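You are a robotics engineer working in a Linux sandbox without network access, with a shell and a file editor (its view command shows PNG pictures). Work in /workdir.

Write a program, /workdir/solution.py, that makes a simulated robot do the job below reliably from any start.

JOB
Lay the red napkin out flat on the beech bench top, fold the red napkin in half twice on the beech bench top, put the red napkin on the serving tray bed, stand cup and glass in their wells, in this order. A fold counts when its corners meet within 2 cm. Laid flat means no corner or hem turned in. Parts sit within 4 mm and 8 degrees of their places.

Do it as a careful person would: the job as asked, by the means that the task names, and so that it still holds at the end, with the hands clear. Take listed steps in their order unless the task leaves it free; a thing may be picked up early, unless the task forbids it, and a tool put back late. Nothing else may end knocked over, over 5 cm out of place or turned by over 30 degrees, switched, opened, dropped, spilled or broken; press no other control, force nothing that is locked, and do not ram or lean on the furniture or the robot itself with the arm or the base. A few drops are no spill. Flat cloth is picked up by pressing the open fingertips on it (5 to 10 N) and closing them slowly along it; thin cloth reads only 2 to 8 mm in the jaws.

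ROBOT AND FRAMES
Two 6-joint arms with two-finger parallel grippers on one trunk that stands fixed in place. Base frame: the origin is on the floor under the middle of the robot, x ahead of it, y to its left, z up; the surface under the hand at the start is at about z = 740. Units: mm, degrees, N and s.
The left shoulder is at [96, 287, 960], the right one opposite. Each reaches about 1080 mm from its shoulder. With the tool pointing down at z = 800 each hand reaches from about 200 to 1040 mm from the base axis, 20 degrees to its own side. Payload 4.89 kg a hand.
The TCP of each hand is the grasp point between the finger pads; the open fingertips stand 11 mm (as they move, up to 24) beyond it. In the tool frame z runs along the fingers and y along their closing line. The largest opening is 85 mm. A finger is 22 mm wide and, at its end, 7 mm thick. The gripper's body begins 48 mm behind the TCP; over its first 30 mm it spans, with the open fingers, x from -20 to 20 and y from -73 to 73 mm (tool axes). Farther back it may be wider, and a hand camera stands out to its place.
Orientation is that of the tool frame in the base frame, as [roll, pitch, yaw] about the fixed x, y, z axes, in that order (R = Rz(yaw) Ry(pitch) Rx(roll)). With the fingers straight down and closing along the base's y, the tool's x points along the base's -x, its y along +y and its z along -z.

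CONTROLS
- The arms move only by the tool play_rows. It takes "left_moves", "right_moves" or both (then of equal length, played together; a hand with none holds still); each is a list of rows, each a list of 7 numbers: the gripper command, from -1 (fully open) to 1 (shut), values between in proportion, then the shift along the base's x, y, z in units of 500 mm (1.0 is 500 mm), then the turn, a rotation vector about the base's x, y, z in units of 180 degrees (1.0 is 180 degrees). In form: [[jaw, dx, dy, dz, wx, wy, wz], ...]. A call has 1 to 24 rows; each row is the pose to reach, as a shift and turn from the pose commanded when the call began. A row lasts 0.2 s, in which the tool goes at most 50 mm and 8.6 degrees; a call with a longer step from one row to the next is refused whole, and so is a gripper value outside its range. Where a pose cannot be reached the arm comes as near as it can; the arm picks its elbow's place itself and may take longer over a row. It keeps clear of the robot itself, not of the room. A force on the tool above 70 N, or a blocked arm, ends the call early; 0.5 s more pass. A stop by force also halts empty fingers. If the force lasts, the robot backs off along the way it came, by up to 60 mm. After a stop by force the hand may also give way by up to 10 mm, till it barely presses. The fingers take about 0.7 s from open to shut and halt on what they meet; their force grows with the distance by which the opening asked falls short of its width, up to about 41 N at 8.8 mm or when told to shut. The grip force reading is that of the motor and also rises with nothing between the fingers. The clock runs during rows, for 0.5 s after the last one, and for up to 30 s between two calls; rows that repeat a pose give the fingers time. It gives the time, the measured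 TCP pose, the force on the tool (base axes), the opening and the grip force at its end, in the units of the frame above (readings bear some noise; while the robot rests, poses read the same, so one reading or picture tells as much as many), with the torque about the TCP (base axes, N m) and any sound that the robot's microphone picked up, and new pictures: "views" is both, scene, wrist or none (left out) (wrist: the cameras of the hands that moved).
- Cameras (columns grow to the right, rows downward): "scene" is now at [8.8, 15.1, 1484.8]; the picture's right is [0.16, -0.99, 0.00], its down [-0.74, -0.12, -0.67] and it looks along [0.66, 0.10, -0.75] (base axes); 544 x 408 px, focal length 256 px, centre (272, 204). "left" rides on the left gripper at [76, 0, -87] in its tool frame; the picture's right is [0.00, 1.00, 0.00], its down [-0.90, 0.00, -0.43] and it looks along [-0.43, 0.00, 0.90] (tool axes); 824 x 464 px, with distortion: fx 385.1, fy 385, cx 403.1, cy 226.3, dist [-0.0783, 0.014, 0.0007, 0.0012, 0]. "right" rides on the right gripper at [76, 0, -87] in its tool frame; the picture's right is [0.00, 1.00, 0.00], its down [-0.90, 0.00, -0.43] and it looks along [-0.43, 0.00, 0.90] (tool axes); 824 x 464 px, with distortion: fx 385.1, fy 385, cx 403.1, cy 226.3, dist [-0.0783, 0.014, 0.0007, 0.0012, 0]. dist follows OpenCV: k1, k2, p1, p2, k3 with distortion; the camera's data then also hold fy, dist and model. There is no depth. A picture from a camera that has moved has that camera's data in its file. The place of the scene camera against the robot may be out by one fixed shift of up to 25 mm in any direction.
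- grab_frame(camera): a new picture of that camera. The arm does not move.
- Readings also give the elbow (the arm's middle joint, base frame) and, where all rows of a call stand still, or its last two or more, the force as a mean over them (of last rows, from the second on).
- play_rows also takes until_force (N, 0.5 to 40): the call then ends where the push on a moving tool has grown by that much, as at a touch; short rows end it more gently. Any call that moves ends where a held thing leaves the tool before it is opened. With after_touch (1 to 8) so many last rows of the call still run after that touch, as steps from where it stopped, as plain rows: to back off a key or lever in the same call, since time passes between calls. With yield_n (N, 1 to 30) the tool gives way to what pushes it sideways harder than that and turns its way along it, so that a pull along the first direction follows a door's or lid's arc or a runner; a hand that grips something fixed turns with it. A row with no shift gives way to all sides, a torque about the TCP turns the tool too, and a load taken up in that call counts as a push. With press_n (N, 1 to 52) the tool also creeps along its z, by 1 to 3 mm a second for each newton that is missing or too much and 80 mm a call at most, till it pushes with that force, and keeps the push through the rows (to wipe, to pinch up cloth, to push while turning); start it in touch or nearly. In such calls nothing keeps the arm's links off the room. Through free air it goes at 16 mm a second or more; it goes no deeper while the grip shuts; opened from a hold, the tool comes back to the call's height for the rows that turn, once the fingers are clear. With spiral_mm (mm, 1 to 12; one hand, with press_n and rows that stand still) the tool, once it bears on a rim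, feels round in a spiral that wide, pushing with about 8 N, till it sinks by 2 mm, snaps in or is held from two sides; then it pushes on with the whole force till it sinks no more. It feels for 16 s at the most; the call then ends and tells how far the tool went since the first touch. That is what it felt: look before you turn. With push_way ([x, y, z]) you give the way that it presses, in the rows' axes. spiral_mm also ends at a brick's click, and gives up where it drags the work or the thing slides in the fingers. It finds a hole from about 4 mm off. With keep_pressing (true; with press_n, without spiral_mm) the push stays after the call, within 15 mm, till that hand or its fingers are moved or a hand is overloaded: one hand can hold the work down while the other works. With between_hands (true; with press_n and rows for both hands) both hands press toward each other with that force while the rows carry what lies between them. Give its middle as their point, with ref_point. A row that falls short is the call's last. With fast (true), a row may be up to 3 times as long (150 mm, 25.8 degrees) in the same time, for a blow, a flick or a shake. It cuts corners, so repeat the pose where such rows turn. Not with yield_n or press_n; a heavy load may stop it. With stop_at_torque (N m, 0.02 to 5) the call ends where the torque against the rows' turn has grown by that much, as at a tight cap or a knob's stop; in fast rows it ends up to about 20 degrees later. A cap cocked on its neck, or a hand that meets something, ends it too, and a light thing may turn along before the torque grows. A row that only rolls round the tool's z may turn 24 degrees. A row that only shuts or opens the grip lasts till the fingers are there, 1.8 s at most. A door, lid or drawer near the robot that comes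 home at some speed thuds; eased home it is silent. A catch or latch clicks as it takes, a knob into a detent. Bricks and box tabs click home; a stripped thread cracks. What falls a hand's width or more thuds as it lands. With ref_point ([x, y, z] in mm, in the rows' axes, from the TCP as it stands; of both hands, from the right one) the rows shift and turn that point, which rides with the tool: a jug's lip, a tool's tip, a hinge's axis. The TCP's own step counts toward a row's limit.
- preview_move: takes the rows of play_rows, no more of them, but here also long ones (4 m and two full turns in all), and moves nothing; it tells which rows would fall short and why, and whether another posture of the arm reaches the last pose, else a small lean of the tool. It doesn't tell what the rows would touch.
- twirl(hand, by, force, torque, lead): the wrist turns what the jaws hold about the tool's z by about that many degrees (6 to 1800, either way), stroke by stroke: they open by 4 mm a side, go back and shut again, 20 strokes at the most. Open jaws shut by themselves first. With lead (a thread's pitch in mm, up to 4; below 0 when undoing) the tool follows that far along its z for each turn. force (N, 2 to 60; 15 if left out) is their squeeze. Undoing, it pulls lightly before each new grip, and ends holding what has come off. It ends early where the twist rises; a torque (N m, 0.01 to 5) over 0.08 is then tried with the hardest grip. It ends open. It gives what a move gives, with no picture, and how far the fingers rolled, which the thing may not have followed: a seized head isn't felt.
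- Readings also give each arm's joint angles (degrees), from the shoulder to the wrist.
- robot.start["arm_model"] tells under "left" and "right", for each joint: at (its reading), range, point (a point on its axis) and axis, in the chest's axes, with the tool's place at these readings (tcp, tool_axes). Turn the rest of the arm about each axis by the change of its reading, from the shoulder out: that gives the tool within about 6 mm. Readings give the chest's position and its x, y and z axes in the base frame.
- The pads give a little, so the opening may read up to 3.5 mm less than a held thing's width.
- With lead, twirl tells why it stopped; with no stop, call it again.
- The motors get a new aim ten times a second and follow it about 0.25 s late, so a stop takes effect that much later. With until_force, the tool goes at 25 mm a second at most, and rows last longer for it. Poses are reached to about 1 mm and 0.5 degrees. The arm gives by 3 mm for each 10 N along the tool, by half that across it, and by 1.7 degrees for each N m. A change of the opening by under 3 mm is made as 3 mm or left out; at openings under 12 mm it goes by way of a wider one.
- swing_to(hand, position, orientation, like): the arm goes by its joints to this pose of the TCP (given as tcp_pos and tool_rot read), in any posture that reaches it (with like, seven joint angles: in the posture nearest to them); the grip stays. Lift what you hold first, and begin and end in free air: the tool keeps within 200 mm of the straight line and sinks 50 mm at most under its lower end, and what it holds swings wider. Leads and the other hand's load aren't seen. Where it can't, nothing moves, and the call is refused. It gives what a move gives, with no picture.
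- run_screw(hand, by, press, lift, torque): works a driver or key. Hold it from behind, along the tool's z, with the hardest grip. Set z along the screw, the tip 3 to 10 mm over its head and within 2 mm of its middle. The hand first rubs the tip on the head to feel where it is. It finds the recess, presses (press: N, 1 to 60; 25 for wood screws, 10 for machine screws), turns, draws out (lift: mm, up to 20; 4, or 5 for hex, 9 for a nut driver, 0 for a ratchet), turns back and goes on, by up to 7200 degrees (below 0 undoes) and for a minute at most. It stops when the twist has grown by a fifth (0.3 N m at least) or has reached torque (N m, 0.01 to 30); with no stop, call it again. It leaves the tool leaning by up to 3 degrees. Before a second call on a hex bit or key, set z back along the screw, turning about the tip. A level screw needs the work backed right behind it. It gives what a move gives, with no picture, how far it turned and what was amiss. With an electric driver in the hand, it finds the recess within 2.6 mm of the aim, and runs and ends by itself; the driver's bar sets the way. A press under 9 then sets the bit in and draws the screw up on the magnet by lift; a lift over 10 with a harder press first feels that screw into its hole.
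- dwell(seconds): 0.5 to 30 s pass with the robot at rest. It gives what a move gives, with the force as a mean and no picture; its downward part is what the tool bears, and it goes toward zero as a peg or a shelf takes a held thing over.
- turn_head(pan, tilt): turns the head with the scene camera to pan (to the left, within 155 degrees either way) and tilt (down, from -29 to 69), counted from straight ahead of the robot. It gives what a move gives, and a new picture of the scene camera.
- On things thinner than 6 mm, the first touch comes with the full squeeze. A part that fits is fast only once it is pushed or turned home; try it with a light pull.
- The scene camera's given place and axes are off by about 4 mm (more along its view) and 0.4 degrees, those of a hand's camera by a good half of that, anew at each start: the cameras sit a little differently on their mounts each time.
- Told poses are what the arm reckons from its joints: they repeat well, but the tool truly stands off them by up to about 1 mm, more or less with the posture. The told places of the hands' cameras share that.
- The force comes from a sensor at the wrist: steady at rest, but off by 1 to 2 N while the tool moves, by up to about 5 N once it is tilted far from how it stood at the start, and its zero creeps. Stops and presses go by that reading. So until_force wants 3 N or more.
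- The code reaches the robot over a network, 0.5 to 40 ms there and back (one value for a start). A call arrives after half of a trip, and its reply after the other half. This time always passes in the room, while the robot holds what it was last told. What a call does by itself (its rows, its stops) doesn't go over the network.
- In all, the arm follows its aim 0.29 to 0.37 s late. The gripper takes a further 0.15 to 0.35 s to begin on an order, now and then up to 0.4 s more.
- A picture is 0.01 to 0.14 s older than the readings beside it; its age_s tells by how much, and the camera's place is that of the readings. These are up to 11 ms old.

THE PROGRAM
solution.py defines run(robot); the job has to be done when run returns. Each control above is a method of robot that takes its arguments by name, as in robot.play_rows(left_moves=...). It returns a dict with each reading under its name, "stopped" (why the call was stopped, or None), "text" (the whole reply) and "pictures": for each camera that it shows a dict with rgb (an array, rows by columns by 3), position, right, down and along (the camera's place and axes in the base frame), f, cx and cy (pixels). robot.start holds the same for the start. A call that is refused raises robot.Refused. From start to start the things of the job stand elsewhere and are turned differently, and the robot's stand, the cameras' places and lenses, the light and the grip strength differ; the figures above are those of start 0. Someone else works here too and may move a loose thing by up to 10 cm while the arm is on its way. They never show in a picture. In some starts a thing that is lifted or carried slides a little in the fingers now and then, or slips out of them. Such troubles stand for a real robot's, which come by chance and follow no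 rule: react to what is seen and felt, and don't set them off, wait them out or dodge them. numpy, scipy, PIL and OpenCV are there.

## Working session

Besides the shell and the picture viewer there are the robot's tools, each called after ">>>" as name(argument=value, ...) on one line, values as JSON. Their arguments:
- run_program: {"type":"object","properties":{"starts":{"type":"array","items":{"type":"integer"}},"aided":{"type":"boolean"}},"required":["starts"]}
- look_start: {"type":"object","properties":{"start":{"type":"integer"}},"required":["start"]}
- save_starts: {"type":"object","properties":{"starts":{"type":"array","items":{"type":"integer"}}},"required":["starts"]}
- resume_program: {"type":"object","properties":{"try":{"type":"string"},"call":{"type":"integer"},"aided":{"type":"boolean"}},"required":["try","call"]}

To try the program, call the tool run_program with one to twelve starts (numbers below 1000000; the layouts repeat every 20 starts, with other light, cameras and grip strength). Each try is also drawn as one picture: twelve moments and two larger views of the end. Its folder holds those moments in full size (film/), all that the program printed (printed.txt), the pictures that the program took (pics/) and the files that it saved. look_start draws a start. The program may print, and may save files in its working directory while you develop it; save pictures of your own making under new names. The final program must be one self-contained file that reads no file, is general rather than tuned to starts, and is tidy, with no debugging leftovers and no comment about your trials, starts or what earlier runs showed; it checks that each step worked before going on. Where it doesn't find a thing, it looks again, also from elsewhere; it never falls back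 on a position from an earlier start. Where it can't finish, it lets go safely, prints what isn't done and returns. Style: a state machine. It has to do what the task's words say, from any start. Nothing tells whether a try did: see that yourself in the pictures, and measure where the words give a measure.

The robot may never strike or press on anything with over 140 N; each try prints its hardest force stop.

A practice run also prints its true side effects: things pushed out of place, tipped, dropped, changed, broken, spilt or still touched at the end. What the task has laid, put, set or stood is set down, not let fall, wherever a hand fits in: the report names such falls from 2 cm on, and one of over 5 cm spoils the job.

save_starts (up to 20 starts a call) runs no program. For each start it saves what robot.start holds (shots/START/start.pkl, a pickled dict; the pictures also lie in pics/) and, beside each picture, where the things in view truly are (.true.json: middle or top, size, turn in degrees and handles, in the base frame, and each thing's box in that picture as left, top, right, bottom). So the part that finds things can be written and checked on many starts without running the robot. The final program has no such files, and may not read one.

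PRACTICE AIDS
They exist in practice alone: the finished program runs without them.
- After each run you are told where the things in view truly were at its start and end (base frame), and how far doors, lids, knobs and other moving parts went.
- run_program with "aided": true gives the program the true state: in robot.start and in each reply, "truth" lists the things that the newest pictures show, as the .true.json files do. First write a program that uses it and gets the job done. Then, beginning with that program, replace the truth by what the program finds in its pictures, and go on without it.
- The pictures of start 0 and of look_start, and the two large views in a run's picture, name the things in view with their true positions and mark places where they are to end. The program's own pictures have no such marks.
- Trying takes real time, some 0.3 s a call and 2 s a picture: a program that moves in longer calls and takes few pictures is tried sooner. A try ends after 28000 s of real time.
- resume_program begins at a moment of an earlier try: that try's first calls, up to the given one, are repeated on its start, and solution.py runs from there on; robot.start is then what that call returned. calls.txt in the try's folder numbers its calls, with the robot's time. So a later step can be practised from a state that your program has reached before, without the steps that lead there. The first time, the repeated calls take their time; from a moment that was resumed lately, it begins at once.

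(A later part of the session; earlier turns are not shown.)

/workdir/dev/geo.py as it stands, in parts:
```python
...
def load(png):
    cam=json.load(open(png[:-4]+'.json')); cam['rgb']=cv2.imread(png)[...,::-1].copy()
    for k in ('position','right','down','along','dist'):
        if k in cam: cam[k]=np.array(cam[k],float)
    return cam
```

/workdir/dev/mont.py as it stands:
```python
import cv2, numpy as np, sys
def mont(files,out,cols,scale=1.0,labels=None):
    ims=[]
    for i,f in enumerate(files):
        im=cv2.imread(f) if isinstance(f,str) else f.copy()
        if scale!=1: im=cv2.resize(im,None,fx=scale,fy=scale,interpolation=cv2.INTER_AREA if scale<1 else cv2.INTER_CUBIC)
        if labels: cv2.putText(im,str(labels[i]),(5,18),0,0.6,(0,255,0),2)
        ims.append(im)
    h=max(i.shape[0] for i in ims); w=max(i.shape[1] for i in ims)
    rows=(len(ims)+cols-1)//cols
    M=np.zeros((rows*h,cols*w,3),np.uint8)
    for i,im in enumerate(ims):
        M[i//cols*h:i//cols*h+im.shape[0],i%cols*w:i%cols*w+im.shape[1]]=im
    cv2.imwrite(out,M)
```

```bash
cd /workdir; ls; ls dev runs; cat dev/lib0.py; cat dev/geo.py; cat dev/q.py; cat dev/pm.py
```

```text
dev
pics
runs
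shots
solution.py
start0
dev:
e1.py
e2.py
e3.py
e4.py
e5.py
e6.py
e7.py
e8.py
e9.py
geo.py
lib0.py
m.png
mont.py
nap.png
pm.py
q
q.py
scene0.png
scene1.png

runs:
002_start0
003_start7
003_start9
004_start2
004_start22
004_start27
004_start29
004_start7
004_start9
005_start9
006_start9
007_start9
008_start9
009_start9
010_start9
011_start9
012_start109
012_start129
012_start149
012_start169
012_start189
012_start209
012_start229
012_start29
012_start49
012_start69
012_start89
012_start9
import numpy as np, cv2, time
from scipy.spatial.transform import Rotation as Rot
HANDS=('left','right')
def log(*a):
    with open('log.txt','a') as f: print(*a,file=f)
def down(yaw=0.0,pitch=0.0,roll=0.0):
    """fingers down; yaw about z; pitch>0 swings the fingertips back toward the camera side"""
    return Rot.from_euler('z',yaw,degrees=True)*Rot.from_euler('y',pitch,degrees=True)*Rot.from_euler('x',roll,degrees=True)*Rot.from_euler('xyz',[180,0,180],degrees=True)
class Bot:
    def __init__(s,robot):
        s.r=robot; s.last=dict(robot.start); s.jaw={h:1-2*min(85,robot.start[h+'_finger_gap'])/85 for h in HANDS}
        for h in HANDS:
            if s.jaw[h]>0.75: s.jaw[h]=1.0
        s.t0=time.time()
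    def pos(s,h): return np.array(s.last[h+'_tcp_pos'],float)
    def rot(s,h): return Rot.from_euler('xyz',s.last[h+'_tool_rot'],degrees=True)
    def gap(s,h): return s.last[h+'_finger_gap']
    def take(s,rep):
        s.last.update(rep); return rep
    def show(s,tag):
        L=s.last
        log(tag,'t',L['time_s'],'stop',L.get('stopped'),*[f"\n    {h} {L[h+'_tcp_pos']} {L[h+'_tool_rot']} F{L[h+'_force']} gap {L[h+'_finger_gap']} ff {L[h+'_finger_force']}" for h in HANDS])
    def nap(s,rep=None):
        rep=rep or s.last
        tr=rep.get('truth')
        if tr is None: return None
        if isinstance(tr,dict): tr=tr['things']
        for t in tr:
            if t['name']=='red napkin': return t
    def play(s,tracks,**kw):
        """tracks: hand -> list of (jaw,pos,rot) absolute"""
        n=len(next(iter(tracks.values()))); rep=None
        views=kw.pop('views',None)
        for a in range(0,n,24):
            args={}
            for h,tr in tracks.items():
                p0,r0=s.pos(h),s.rot(h)
                args[h+'_moves']=[[float(j),*((np.asarray(p)-p0)/500).tolist(),*((r*r0.inv()).as_rotvec()/np.pi).tolist()] for j,p,r in tr[a:a+24]]
                s.jaw[h]=tr[min(a+23,n-1)][0]
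            if views and a+24>=n: args['views']=views
            rep=s.take(s.r.play_rows(**args,**kw))
            if rep['stopped']: break
        return rep
    def move(s,step=45,jaw=None,hold=0,**kw):
        goals={h:kw.pop(h) for h in HANDS if h in kw}
        n=1
        for h,(p,r) in goals.items():
            r=r if r is not None else s.rot(h); goals[h]=(np.asarray(p,float),r)
            n=max(n,int(np.ceil(np.linalg.norm(p-s.pos(h))/step)),int(np.ceil(np.degrees((r*s.rot(h).inv()).magnitude())/8)))
        tr={}
        for h,(p,r) in goals.items():
            p0,r0=s.pos(h),s.rot(h); w=(r*r0.inv()).as_rotvec(); j=s.jaw[h] if jaw is None else jaw
            tr[h]=[(j,p0+(p-p0)*min(1,k/n),Rot.from_rotvec(w*min(1,k/n))*r0) for k in range(1,n+1+hold)]
        return s.play(tr,**kw)
    def frame(s,c):
        rep=s.r.grab_frame(camera=c); s.last.update(rep); return rep['pictures'][c]
def J(gap): return 1-2*gap/85
def pinch(b,spots,gap=40,force=7,n=8,views=None):
    """spots: hand -> (xy, rot)"""
    b.move(**{h:([p[0],p[1],800],r) for h,(p,r) in spots.items()},jaw=J(gap))
    b.move(**{h:([p[0],p[1],772],r) for h,(p,r) in spots.items()})
    gs=[gap]*3+list(np.linspace(gap,0,n)[1:])+[0]
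    b.play({h:[(J(g),b.pos(h),b.rot(h)) for g in gs] for h in spots},press_n=force,views=views)
    b.show('pinch')
def T(b,tag):
    n=b.nap(); log(tag,'t',b.last['time_s'],'real',round(time.time()-b.t0),n and (n['own_corners'],n['lies_open'],n['top_z']))

def route(b,ways,step=45,jaw=None,hold=0,**kw):
    """ways: hand -> list of (pos,rot)"""
    tr={h:[] for h in ways}; cur={h:(b.pos(h),b.rot(h)) for h in ways}
    for i in range(len(next(iter(ways.values())))):
        n=1
        for h in ways:
            p,r=ways[h][i]; n=max(n,int(np.ceil(np.linalg.norm(p-cur[h][0])/step)),int(np.ceil(np.degrees((r*cur[h][1].inv()).magnitude())/8)))
        for h in ways:
            p,r=ways[h][i]; p=np.asarray(p,float); p0,r0=cur[h]; w=(r*r0.inv()).as_rotvec(); j=b.jaw[h] if jaw is None else jaw
            tr[h]+=[(j,p0+(p-p0)*k/n,Rot.from_rotvec(w*k/n)*r0) for k in range(1,n+1)]
            cur[h]=(p,r)
    for h in tr: tr[h]+=[tr[h][-1]]*hold
    return b.play(tr,**kw)
def pinch2(b,spots,gap=40,force=7,gs=(27,14,0),views=None,z0=770):
    route(b,{h:[(np.r_[p[:2],820],r),(np.r_[p[:2],z0],r)] for h,(p,r) in spots.items()},jaw=J(gap))
    b.play({h:[(J(g),b.pos(h),b.rot(h)) for g in [gap]*4+list(gs)] for h in spots},press_n=force,views=views)
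    b.show('pinch')
def unit(v): v=np.asarray(v,float); return v/np.linalg.norm(v)
def ang(v): return np.degrees(np.arctan2(v[1],v[0]))
def corners(b):
    return np.array(b.nap()['own_corners'])
def stretch(b,most=45):
    L,R=b.pos('left'),b.pos('right'); u=unit(L-R)
    b.move(left=(L+u*most,None),right=(R-u*most,None),step=5,until_force=3); b.show('stretched')
    b.take(b.r.dwell(seconds=0.5)); b.show('stretched')
def hem_spots(A,B,C,inset=12,along=16):
    h=unit(A-B); nrm=np.array([h[1],-h[0]])
    if (C-A)@nrm<0: nrm=-nrm
    yaw=ang(h)-90
    return {'left':(A-h*along+nrm*inset,down(yaw-90)),'right':(B+h*along+nrm*inset,down(yaw+90))}
def release(b,hands,up=60,views=None,gap=40):
    b.move(**{h:(b.pos(h),None) for h in hands},jaw=J(gap))
    b.move(**{h:(b.pos(h)+[0,0,up],None) for h in hands},views=views)
def lean(r,toward,deg):
    """swing the fingertips toward the horizontal direction given"""
    t=np.r_[unit(toward[:2]),0]; ax=np.cross([0,0,-1.0],t)
    return Rot.from_rotvec(ax*np.radians(deg))*r
def fold(b,spots,targets,tilt=35,peak=150,gap=30,views=None,zend=772,rel=35):
    pinch2(b,spots,gap=gap,gs=(gap*0.5,0),views=views); T(b,'pinched')
    ways={}
    for h,(p,r) in spots.items():
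        p0=b.pos(h)[:2]; t=np.asarray(targets[h])[:2]; d=t-p0; w=[]
        for s,z in ((0.04,25),(0.25,peak*0.7),(0.5,peak),(0.75,peak*0.7),(0.95,25),(1,0)):
            a=tilt*min(1,s*1.3); R=lean(r,-d,a); tip=np.r_[p0+d*s,zend-24+z]
            w.append((tip-R.apply([0,0,24]),R))
        ways[h]=w
    route(b,ways,step=30,views=views); b.show('folded'); T(b,'folded')
    b.move(**{h:(b.pos(h)+[0,0,rel/2*np.sin(np.radians(tilt))],None) for h in spots},jaw=J(rel),views=views); T(b,'opened')
    b.move(**{h:(b.pos(h)-b.rot(h).apply([0,0,60]),None) for h in spots},views=views); T(b,'off')
def fold2(b,spots,targets,tilt=0,peak=150,gap=30,views=None,zend=772,rel=35,zs=770,sweep=70):
    pinch2(b,spots,gap=gap,gs=(gap*0.5,0),views=views); T(b,'pinched')
    ways={}; dirs={}
    for h,(p,r) in spots.items():
        p0=(b.pos(h)+b.rot(h).apply([0,0,24]))[:2]; t=np.asarray(targets[h])[:2]; d=t-p0; w=[]; dirs[h]=np.r_[unit(d),0]
        for s,z in ((0.04,25),(0.25,peak*0.7),(0.5,peak),(0.75,peak*0.7),(0.95,25),(1,0)):
            a=tilt*min(1,s*1.3); R=lean(r,-d,a); tip=np.r_[p0+d*s,zend-24+z]
            w.append((tip-R.apply([0,0,24]),R))
        ways[h]=w
    route(b,ways,step=30,views=views); b.show('folded'); T(b,'folded')
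    b.move(**{h:(b.pos(h)+[0,0,zs-zend],None) for h in spots},jaw=J(rel),views=views); T(b,'opened')
    route(b,{h:[(b.pos(h)+dirs[h]*sweep,b.rot(h)),(b.pos(h)+dirs[h]*sweep+[0,0,50],b.rot(h))] for h in spots},step=15,views=views); T(b,'swept')
import os, json
def variant():
    d='/workdir/dev/q'
    for f in sorted(os.listdir(d)):
        if f.endswith('.todo'):
            try: os.rename(f'{d}/{f}',f'{d}/{f}.done')
            except OSError: continue
            v=json.load(open(f'{d}/{f}.done')); log('variant',v,time.strftime('%X')); return v
def relay(b,sp,y0=100,far=True,most=60):
    pinch2(b,sp); T(b,'pinched')
    L,R=b.pos('left'),b.pos('right'); w=np.linalg.norm(L-R)/2
    x0,sg=(480,1) if far else (800,-1)
    route(b,{'left':[(L+[0,0,150],b.rot('left')),([x0*.5+320,y0+w,1110],down(-90))],'right':[(R+[0,0,150],b.rot('right')),([x0*.5+320,y0-w,1110],down(90))]})
    L,R=b.pos('left'),b.pos('right'); u=unit(L-R)
    b.move(left=(L+u*most,None),right=(R-u*most,None),step=5,until_force=3)
    w=np.linalg.norm(b.pos('left')-b.pos('right'))/2; log('w',w)
    path=[(x0-40*sg,1105),(x0-30*sg,1060),(x0+280*sg,790),(x0+320*sg,768)]
    route(b,{h:[([x,y0+s*w,z],down(-90*s)) for x,z in path] for h,s in (('left',1),('right',-1))},step=40)
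    release(b,HANDS); b.frame('scene'); T(b,'laid')
def truth_flatten(b):
    oc=corners(b)
    relay(b,{'left':(oc[0]+[-16,-10,0],down(-10)),'right':(oc[1]+[-12,-8,0],down(20))})
    for k in range(3):
        oc=corners(b)[:,:2]
        if b.nap()['lies_open']>0.92: break
        if k==0: i,j=0,3
        else:
            o=np.argsort(oc[:,0]); i,j=o[:2]
        if oc[i][1]<oc[j][1]: i,j=j,i
        relay(b,hem_spots(oc[i],oc[j],np.array(b.nap()['centre'][:2])))
def lrfn(b):
    oc=corners(b); o=np.argsort(oc[:,0]); n=sorted(o[:2],key=lambda i:-oc[i][1]); f=sorted(o[2:],key=lambda i:-oc[i][1])
    return n[0],n[1],f[0],f[1]
def errs(b,pairs,tag):
    oc=corners(b); log('ERR',tag,[(oc[a]-oc[c]).astype(int).tolist() for a,c in pairs],b.nap()['lies_open'])
import numpy as np, cv2, pickle, json
def project(cam,P):
    P=np.asarray(P,float)-np.asarray(cam['position'])
    x=P@np.asarray(cam['right']); y=P@np.asarray(cam['down']); z=P@np.asarray(cam['along'])
    x=x/z; y=y/z
    if 'dist' in cam:
        k1,k2,p1,p2,k3=cam['dist']; r2=x*x+y*y
        g=1+k1*r2+k2*r2*r2+k3*r2**3
        x,y=x*g+2*p1*x*y+p2*(r2+2*x*x), y*g+p1*(r2+2*y*y)+2*p2*x*y
    return np.stack([cam['f']*x+cam['cx'],cam.get('fy',cam['f'])*y+cam['cy']],-1)
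def ortho(cam,c,half,z=745,res=1.0,rgb=None):
    n=int(2*half/res)
    a=(np.arange(n)-n/2+.5)*res
    X=c[0]-a[:,None]+0*a[None,:]; Y=c[1]-a[None,:]+0*a[:,None]
    uv=project(cam,np.stack([X,Y,np.full_like(X,z)],-1)).astype(np.float32)
    return cv2.remap(cam['rgb'] if rgb is None else rgb,uv[...,0],uv[...,1],cv2.INTER_CUBIC)
def load(png):
    cam=json.load(open(png[:-4]+'.json')); cam['rgb']=cv2.imread(png)[...,::-1].copy()
    for k in ('position','right','down','along','dist'):
        if k in cam: cam[k]=np.array(cam[k],float)
    return cam
import os,json,shutil
def queue(vs):
    shutil.rmtree('/workdir/dev/q',ignore_errors=True); os.makedirs('/workdir/dev/q'); os.chmod('/workdir/dev/q',0o777)
    for i,v in enumerate(vs): json.dump(v,open(f'/workdir/dev/q/{i:03d}.todo','w'))
import sys,glob,os
from mont import mont
# usage: pm.py rundir pattern cols scale [from] [to]
d=sys.argv[1]; d=d if os.path.isdir(d) else glob.glob('/workdir/runs/'+d+'*')[0]
fs=sorted(glob.glob(d+'/'+sys.argv[2]))
a=int(sys.argv[5]) if len(sys.argv)>5 else 0; b=int(sys.argv[6]) if len(sys.argv)>6 else None
fs=fs[a:b]
mont(fs,sys.argv[7] if len(sys.argv)>7 else '/workdir/dev/m.png',int(sys.argv[3]),float(sys.argv[4]),[os.path.basename(f)[:-4] for f in fs])
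print(len(fs))
```

```bash
cd /workdir; cat dev/e9.py; cat dev/mont.py; ls shots/0 shots/0/pics; cat shots/0/pics/*scene*.true.json | head -c 4000
```

```text
def run(robot):
    v=variant()
    b=Bot(robot); truth_flatten(b)
    nl,nr,fl,fr=lrfn(b); oc=corners(b)[:,:2]; C=oc.mean(0); pairs=[(fl,nl),(fr,nr)]
    f=v['f']; g=f['gap']
    sp=hem_spots(oc[fl],oc[fr],C,inset=f['inset'],along=f.get('along',16)); tg=hem_spots(oc[nl],oc[nr],C,inset=f['tin'],along=f.get('along',16))
    if f.get('par'): sp={h:(p,Rot.from_euler('z',(-90 if h=='left' else 90),degrees=True)*r) for h,(p,r) in sp.items()}
    pinch2(b,sp,gap=g,gs=(g*0.5,0)); b.frame('scene'); T(b,'pinched')
    ways={}; dirs={}; tilt=f['tilt']
    w0=np.linalg.norm(b.pos('left')-b.pos('right')); mid=(tg['left'][0]+tg['right'][0])/2; hh=unit(tg['left'][0]-tg['right'][0])
    for h,(p,r) in sp.items():
        p0=b.pos(h)[:2]; t=mid+hh*w0/2*(1 if h=='left' else -1); d=t-p0; w=[]; dirs[h]=np.r_[unit(d),0]
        for s,z in ((0.04,25),(0.25,105),(0.5,150),(0.75,105),(0.95,25),(1,0)):
            R=lean(r,-d,tilt*min(1,s*1.3)); tip=np.r_[p0+d*s,752+z]
            w.append((tip-R.apply([0,0,24]),R))
        ways[h]=w
    route(b,ways,step=35,views='wrist'); b.show('folded'); errs(b,pairs,'held')
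    rel=35; up=0 if f.get('par') else rel/2*np.sin(np.radians(tilt))
    b.move(**{h:(b.pos(h)+[0,0,up],None) for h in HANDS},jaw=J(rel))
    if f.get('sweep'):
        route(b,{h:[(np.r_[(b.pos(h)+b.rot(h).apply([0,0,22])+dirs[h]*k)[:2],z],sp[h][1]) for k,z in ((5,776),(60,774),(70,830))] for h in HANDS},step=20,views='wrist')
    else:
        b.move(**{h:(b.pos(h)-b.rot(h).apply([0,0,70]),None) for h in HANDS},views='wrist')
    errs(b,pairs,'off')
    oc=corners(b)[:,:2]
    sp=hem_spots(oc[fl],oc[fr],C,inset=0,along=8)
    route(b,{h:[(np.r_[p,820],r),(np.r_[p,780],r)] for h,(p,r) in sp.items()},jaw=1)
    b.play({h:[(1,b.pos(h),b.rot(h))]*6 for h in HANDS},press_n=5)
    b.move(**{h:(b.pos(h)+[0,0,70],None) for h in HANDS},views='wrist'); errs(b,pairs,'patted')
    p=v['p']; oc=corners(b)[:,:2]; g=p['gap']
    sp=hem_spots(oc[nl],oc[nr],C,inset=p['inset'],along=p.get('along',18))
    if p.get('diag'): sp={h:(q,Rot.from_euler('z',(-45 if h=='left' else 45),degrees=True)*r) for h,(q,r) in sp.items()}
    else: sp={h:(q,lean(r,np.array([1.,0]),p['roll'])) for h,(q,r) in sp.items()}
    pinch2(b,sp,gap=g,gs=[x for x in np.arange(g,9,-p.get('dg',10))[1:]]+[0],force=p.get('force',7),views='wrist')
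    route(b,{h:[(b.pos(h)+[50,0,110],b.rot(h))] for h in HANDS},step=25,views='wrist',hold=3); b.show('up')
    oc=corners(b); log('UP',[oc[i][2] for i in (nl,fl,nr,fr)])
import cv2, numpy as np, sys
def mont(files,out,cols,scale=1.0,labels=None):
    ims=[]
    for i,f in enumerate(files):
        im=cv2.imread(f) if isinstance(f,str) else f.copy()
        if scale!=1: im=cv2.resize(im,None,fx=scale,fy=scale,interpolation=cv2.INTER_AREA if scale<1 else cv2.INTER_CUBIC)
        if labels: cv2.putText(im,str(labels[i]),(5,18),0,0.6,(0,255,0),2)
        ims.append(im)
    h=max(i.shape[0] for i in ims); w=max(i.shape[1] for i in ims)
    rows=(len(ims)+cols-1)//cols
    M=np.zeros((rows*h,cols*w,3),np.uint8)
    for i,im in enumerate(ims):
        M[i//cols*h:i//cols*h+im.shape[0],i%cols*w:i%cols*w+im.shape[1]]=im
    cv2.imwrite(out,M)
shots/0:
pics
start.pkl

shots/0/pics:
000_left.json
000_left.png
000_left.true.json
000_right.json
000_right.png
000_right.true.json
000_scene.json
000_scene.png
000_scene.true.json
{"time_s": 0.0, "things": [{"name": "red napkin", "centre": [870.0, -134.0, 747.0], "corners": [[765.0, -39.0, 754.0], [822.0, -251.0, 755.0], [1035.0, -146.0, 745.0], [1031.0, -73.0, 744.0]], "top_z": 779.0, "own_corners": [[835.0, -13.0, 741.0], [916.0, -180.0, 755.0], [885.0, -89.0, 754.0], [999.0, -137.0, 749.0]], "lies_open": 0.36, "box": [308, 155, 367, 198]}, {"name": "beech bench top", "top": [880.0, 300.0, 740.0], "size": [1190.0, 790.0], "yaw": 90.0}, {"name": "serving tray bed", "top": [738.0, 444.0, 746.0], "size": [234.0, 230.0], "yaw": -144.0}, {"name": "serving tray", "centre": [763.0, 410.0, 747.0], "size": [250.0, 330.0, 14.0], "yaw": -144.0, "tilt": 0, "foot_top_z": [740.0, 754.0], "box": [163, 155, 256, 218]}, {"name": "orange demitasse cup",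 "centre": [549.0, -103.0, 767.0], "size": [76.0, 56.0, 55.0], "yaw": -110.0, "tilt": 0, "foot_top_z": [740.0, 795.0], "box": [321, 226, 343, 246]}, {"name": "small water glass", "centre": [605.0, -230.0, 778.0], "size": [52.0, 52.0, 76.0], "yaw": -15.0, "tilt": 0, "foot_top_z": [740.0, 816.0], "box": [359, 213, 378, 237]}, {"name": "almond cookie box", "centre": [585.0, -370.0, 759.0], "size": [110.0, 52.0, 38.0], "yaw": -3.0, "tilt": 0, "foot_top_z": [740.0, 778.0], "box": [397, 222, 421, 256]}]}
```

View /workdir/start0/pics/000_scene.png

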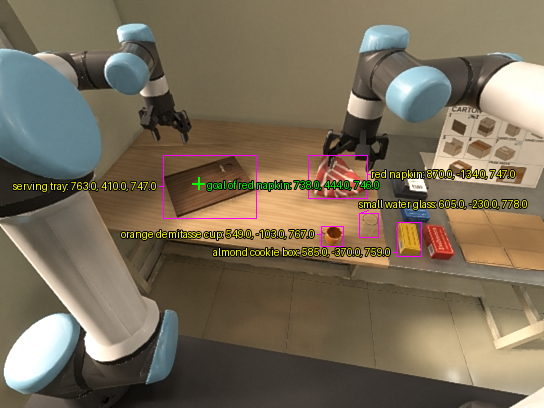

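```bash
cd /workdir; ls runs/012_start29 runs/012_start29/pics runs/012_start29/film; cat runs/012_start29/log.txt; python3 - <<'E'
import json,glob
for s in range(20):
    th={}
    for c in ('scene','left','right'):
        for t in json.load(open(f'shots/{s}/pics/000_{c}.true.json'))['things']: th[t['name']]=t
    b=th['beech bench top']['top']; 
    def g(n,k='centre'):
        t=th.get(n); return None if t is None else (int(t[k][0]),int(t[k][1]))
    print(s,'near',b[0]-395,'right',b[1]-595,'nap',g('red napkin'),'tray',g('serving tray'),th['serving tray']['yaw'],'bed',g('serving tray bed','top'),'cup',g('orange demitasse cup'),'glass',g('small water glass'),[ (n,g(n)) for n in th if n not in('beech bench top','red napkin','serving tray','serving tray bed','orange demitasse cup','small water glass') and 'centre' in th[n]])
E
```

```text
runs/012_start29:
calls.txt
film
film.png
log.txt
pics
printed.txt
solution.py

runs/012_start29/film:
00_0s.png
01_16s.png
02_23s.png
03_34s.png
04_47s.png
05_59s.png
06_70s.png
07_82s.png
08_93s.png
09_98s.png
10_110s.png
11_118s.png

runs/012_start29/pics:
000_left.json
000_left.png
000_right.json
000_right.png
000_scene.json
000_scene.png
011_scene.json
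011_scene.png
022_scene.json
022_scene.png
033_scene.json
033_scene.png
043_scene.json
043_scene.png
046_scene.json
046_scene.png
047_left.json
047_left.png
047_right.json
047_right.png
049_left.json
049_left.png
049_right.json
049_right.png
053_left.json
053_left.png
053_right.json
053_right.png
056_left.json
056_left.png
056_right.json
056_right.png
058_left.json
058_left.png
058_right.json
058_right.png
variant {'f': {'gap': 30, 'inset': 20, 'tin': 33, 'tilt': 35}, 'p': {'inset': 38, 'gap': 60, 'roll': 0, 'force': 10}} 18:04:51
pinch t 10.7 stop None 
    left [660.6, -128.2, 766.3] [-179.6, 0.2, 170.2] F[-0.5, -1.2, 6.6] gap 3.6 ff 5.1 
    right [760.0, -299.5, 765.8] [-179.9, 0.0, -160.0] F[-0.2, -0.5, 7.0] gap 2.9 ff 4.5
pinched t 10.7 real 31 ([[680.0, -126.0, 744.0], [770.0, -295.0, 756.0], [723.0, -186.0, 754.0], [837.0, -243.0, 750.0]], 0.33, 781.0)
w 103.95078162284302
laid t 23.4 real 99 ([[838.0, 191.0, 753.0], [784.0, -56.0, 741.0], [731.0, 89.0, 753.0], [711.0, 34.0, 741.0]], 0.22, 781.0)
pinch t 33.6 stop None 
    left [838.1, 171.4, 765.5] [179.8, -0.4, 51.2] F[-2.2, 0.5, 7.6] gap 0.0 ff 20.3 
    right [730.8, 38.2, 767.5] [-179.8, 0.2, -128.8] F[1.0, -0.5, 7.4] gap 6.5 ff 8.0
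pinched t 33.6 real 138 ([[855.0, 183.0, 740.0], [774.0, -45.0, 741.0], [733.0, 92.0, 742.0], [710.0, 34.0, 740.0]], 0.22, 782.0)
w 145.15077505821318
laid t 48.5 real 203 ([[703.0, 132.0, 753.0], [739.0, -84.0, 768.0], [681.0, 63.0, 741.0], [532.0, -72.0, 741.0]], 0.32, 780.0)
pinch t 58.7 stop None 
    left [677.5, 43.1, 766.0] [179.7, -0.2, 42.0] F[-0.6, -0.2, 7.2] gap 4.0 ff 3.0 
    right [552.8, -69.5, 765.5] [-180.0, 0.4, -137.7] F[1.2, -0.7, 6.5] gap 1.4 ff 27.0
pinched t 58.7 real 228 ([[674.0, 130.0, 756.0], [736.0, -88.0, 769.0], [684.0, 53.0, 740.0], [533.0, -71.0, 741.0]], 0.29, 777.0)
w 120.20017678855552
laid t 71.4 real 267 ([[721.0, 200.0, 750.0], [515.0, 341.0, 741.0], [496.0, 9.0, 741.0], [828.0, -21.0, 741.0]], 0.82, 771.0)
pinch t 82.3 stop None 
    left [527.1, 324.8, 765.3] [179.6, -0.4, 86.4] F[0.6, 0.0, 7.0] gap 2.5 ff 3.2 
    right [508.4, 24.2, 765.6] [-179.7, -0.2, -93.0] F[-0.3, -0.4, 5.4] gap 2.2 ff 26.8
pinched t 82.3 real 290 ([[706.0, 203.0, 750.0], [526.0, 330.0, 749.0], [507.0, 8.0, 743.0], [823.0, -17.0, 741.0]], 0.8, 771.0)
w 162.55038449662308
laid t 93.0 real 317 ([[474.0, 274.0, 750.0], [809.0, 261.0, 756.0], [814.0, -79.0, 754.0], [475.0, -78.0, 741.0]], 0.98, 756.0)
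pinch t 97.9 stop None 
    left [790.2, 244.6, 765.9] [179.4, 0.0, 90.9] F[-0.1, -0.8, 6.5] gap 2.2 ff 27.0 
    right [795.0, -63.2, 766.2] [-179.8, 0.1, -89.3] F[1.1, 0.5, 7.1] gap 2.2 ff 26.7
pinched t 97.9 real 329 ([[493.0, 278.0, 746.0], [802.0, 254.0, 755.0], [799.0, -74.0, 741.0], [499.0, -78.0, 741.0]], 0.9, 759.0)
folded t 101.5 stop None 
    left [492.4, 252.7, 767.6] [145.7, 1.1, 90.0] F[-0.6, -0.8, 0.2] gap 1.4 ff 26.6 
    right [493.8, -56.0, 767.8] [-145.5, -1.3, -89.4] F[0.7, 0.7, 0.6] gap 2.2 ff 26.7
ERR held [[38, -12, 16], [19, 8, 15]] 0.43
ERR off [[53, -11, 13], [20, 7, 14]] 0.43
ERR patted [[55, -10, 9], [19, 6, 13]] 0.44
pinch t 116.1 stop None 
    left [523.7, 262.2, 766.2] [179.8, 0.0, 93.1] F[0.0, -1.3, 10.1] gap 4.0 ff 26.8 
    right [543.5, -52.3, 766.7] [-179.9, 0.2, -86.7] F[1.1, -0.5, 9.3] gap 3.6 ff 26.7
up t 118.4 stop None 
    left [572.9, 262.2, 872.3] [180.0, 0.0, 93.2] F[-0.3, -0.5, -0.8] gap 4.0 ff 27.0 
    right [591.8, -53.1, 872.5] [179.9, 0.1, -86.6] F[0.1, -0.2, -0.1] gap 3.6 ff 26.7
UP [np.float64(845.0), np.float64(868.0), np.float64(817.0), np.float64(861.0)]
0 near 485.0 right -295.0 nap (870, -134) tray (763, 410) -144.0 bed (738, 444) cup (549, -103) glass (605, -230) [('almond cookie box', (585, -370))]
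1 near 285.0 right -395.0 nap (682, -238) tray (535, 301) 27.0 bed (554, 264) cup (423, -233) glass (412, -319) [('shipping label', (625, -525))]
2 near 435.0 right -295.0 nap (814, -119) tray (621, 603) -169.0 bed (612, 644) cup (564, -126) glass (570, -237) [('almond cookie box', (535, -370))]
3 near 385.0 right -345.0 nap (781, -219) tray (659, 323) 36.0 bed (683, 289) cup (471, -141) glass (535, -236) [('almond cookie box', (485, -420)), ('sugar cube box', (608, -470)), ('shipping label', (725, -475)), ('ground coffee pack', (485, -515))]
4 near 435.0 right -295.0 nap (834, -132) tray (673, 481) 163.0 bed (685, 521) cup (550, -47) glass (626, -195) [('almond cookie box', (535, -370)), ('shipping label', (775, -425)), ('sugar cube box', (658, -420))]
5 near 385.0 right -345.0 nap (772, -211) tray (689, 369) 174.0 bed (693, 411) cup (476, -78) glass (536, -266) [('almond cookie box', (485, -420)), ('sugar cube box', (608, -470)), ('shipping label', (725, -475)), ('ground coffee pack', (485, -515))]
6 near 385.0 right -445.0 nap (762, -305) tray (701, 354) 81.0 bed (743, 348) cup (489, -224) glass (579, -336) [('almond cookie box', (485, -520)), ('sugar cube box', (608, -570))]
7 near 335.0 right -295.0 nap (707, -158) tray (549, 585) -159.0 bed (534, 625) cup (480, -55) glass (496, -167) [('almond cookie box', (435, -370))]
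8 near 285.0 right -495.0 nap (713, -343) tray (596, 158) 56.0 bed (631, 135) cup (439, -247) glass (407, -362) [('shipping label', (625, -625)), ('label feeder', (655, -625)), ('sugar cube box', (508, -620))]
9 near 335.0 right -395.0 nap (718, -240) tray (590, 518) 112.0 bed (629, 534) cup (486, -177) glass (481, -285) [('almond cookie box', (435, -470)), ('shipping label', (675, -525))]
10 near 485.0 right -445.0 nap (870, -308) tray (792, 230) -11.0 bed (784, 189) cup (680, -224) glass (581, -387) [('almond cookie box', (585, -520)), ('shipping label', (825, -575)), ('sugar cube box', (708, -570)), ('label feeder', (855, -575)), ('ground coffee pack', (585, -615))]
11 near 285.0 right -445.0 nap (688, -309) tray (556, 239) 78.0 bed (597, 231) cup (347, -203) glass (443, -357) [('shipping label', (625, -575)), ('label feeder', (655, -575)), ('sugar cube box', (508, -570)), ('almond cookie box', (385, -520))]
12 near 385.0 right -495.0 nap (791, -323) tray (741, 279) 133.0 bed (772, 308) cup (469, -269) glass (538, -422) [('almond cookie box', (485, -570))]
13 near 335.0 right -395.0 nap (713, -251) tray (619, 373) 144.0 bed (643, 407) cup (429, -138) glass (453, -289) []
14 near 335.0 right -495.0 nap (732, -331) tray (601, 266) 63.0 bed (639, 247) cup (405, -266) glass (532, -431) [('shipping label', (675, -625)), ('almond cookie box', (435, -570)), ('sugar cube box', (558, -620)), ('label feeder', (705, -625)), ('ground coffee pack', (435, -665))]
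15 near 335.0 right -395.0 nap (725, -241) tray (619, 321) -117.0 bed (582, 340) cup (498, -223) glass (484, -314) [('shipping label', (675, -525)), ('almond cookie box', (435, -470)), ('sugar cube box', (558, -520)), ('label feeder', (705, -525))]
16 near 435.0 right -345.0 nap (840, -196) tray (693, 386) 126.0 bed (727, 410) cup (600, -145) glass (557, -263) [('shipping label', (775, -475)), ('almond cookie box', (535, -420)), ('sugar cube box', (658, -470)), ('label feeder', (805, -475)), ('ground coffee pack', (535, -515))]
17 near 435.0 right -345.0 nap (794, -158) tray (768, 319) -159.0 bed (753, 358) cup (543, -104) glass (628, -297) [('almond cookie box', (535, -420)), ('sugar cube box', (658, -470)), ('ground coffee pack', (535, -515)), ('shipping label', (775, -475))]
18 near 335.0 right -445.0 nap (653, -298) tray (567, 234) -108.0 bed (527, 247) cup (396, -235) glass (504, -379) [('almond cookie box', (435, -520)), ('shipping label', (675, -575)), ('sugar cube box', (558, -570)), ('label feeder', (705, -575)), ('ground coffee pack', (435, -615))]
19 near 435.0 right -345.0 nap (793, -150) tray (775, 490) 0.0 bed (775, 448) cup (547, -92) glass (574, -212) [('almond cookie box', (535, -420))]
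```

```bash
cd /workdir/dev; python3 pm.py 012_start29 'pics/0[45]*[lr][ei]*t.png' 2 0.85; python3 -c "import torch" ; python3 -c "import sklearn"; python3 -c "import numba"; python3 -c "import mujoco"; python3 -c "import scipy,cv2,numpy;print(scipy.__version__,cv2.__version__,numpy.__version__)"
```

```text
10
1.16.1 4.12.0 2.3.5Traceback (most recent call last):
  File "<string>", line 1, in <module>
    import torch
ModuleNotFoundError: No module named 'torch'
Traceback (most recent call last):
  File "<string>", line 1, in <module>
    import sklearn
ModuleNotFoundError: No module named 'sklearn'
Traceback (most recent call last):
  File "<string>", line 1, in <module>
    import numba
ModuleNotFoundError: No module named 'numba'
```

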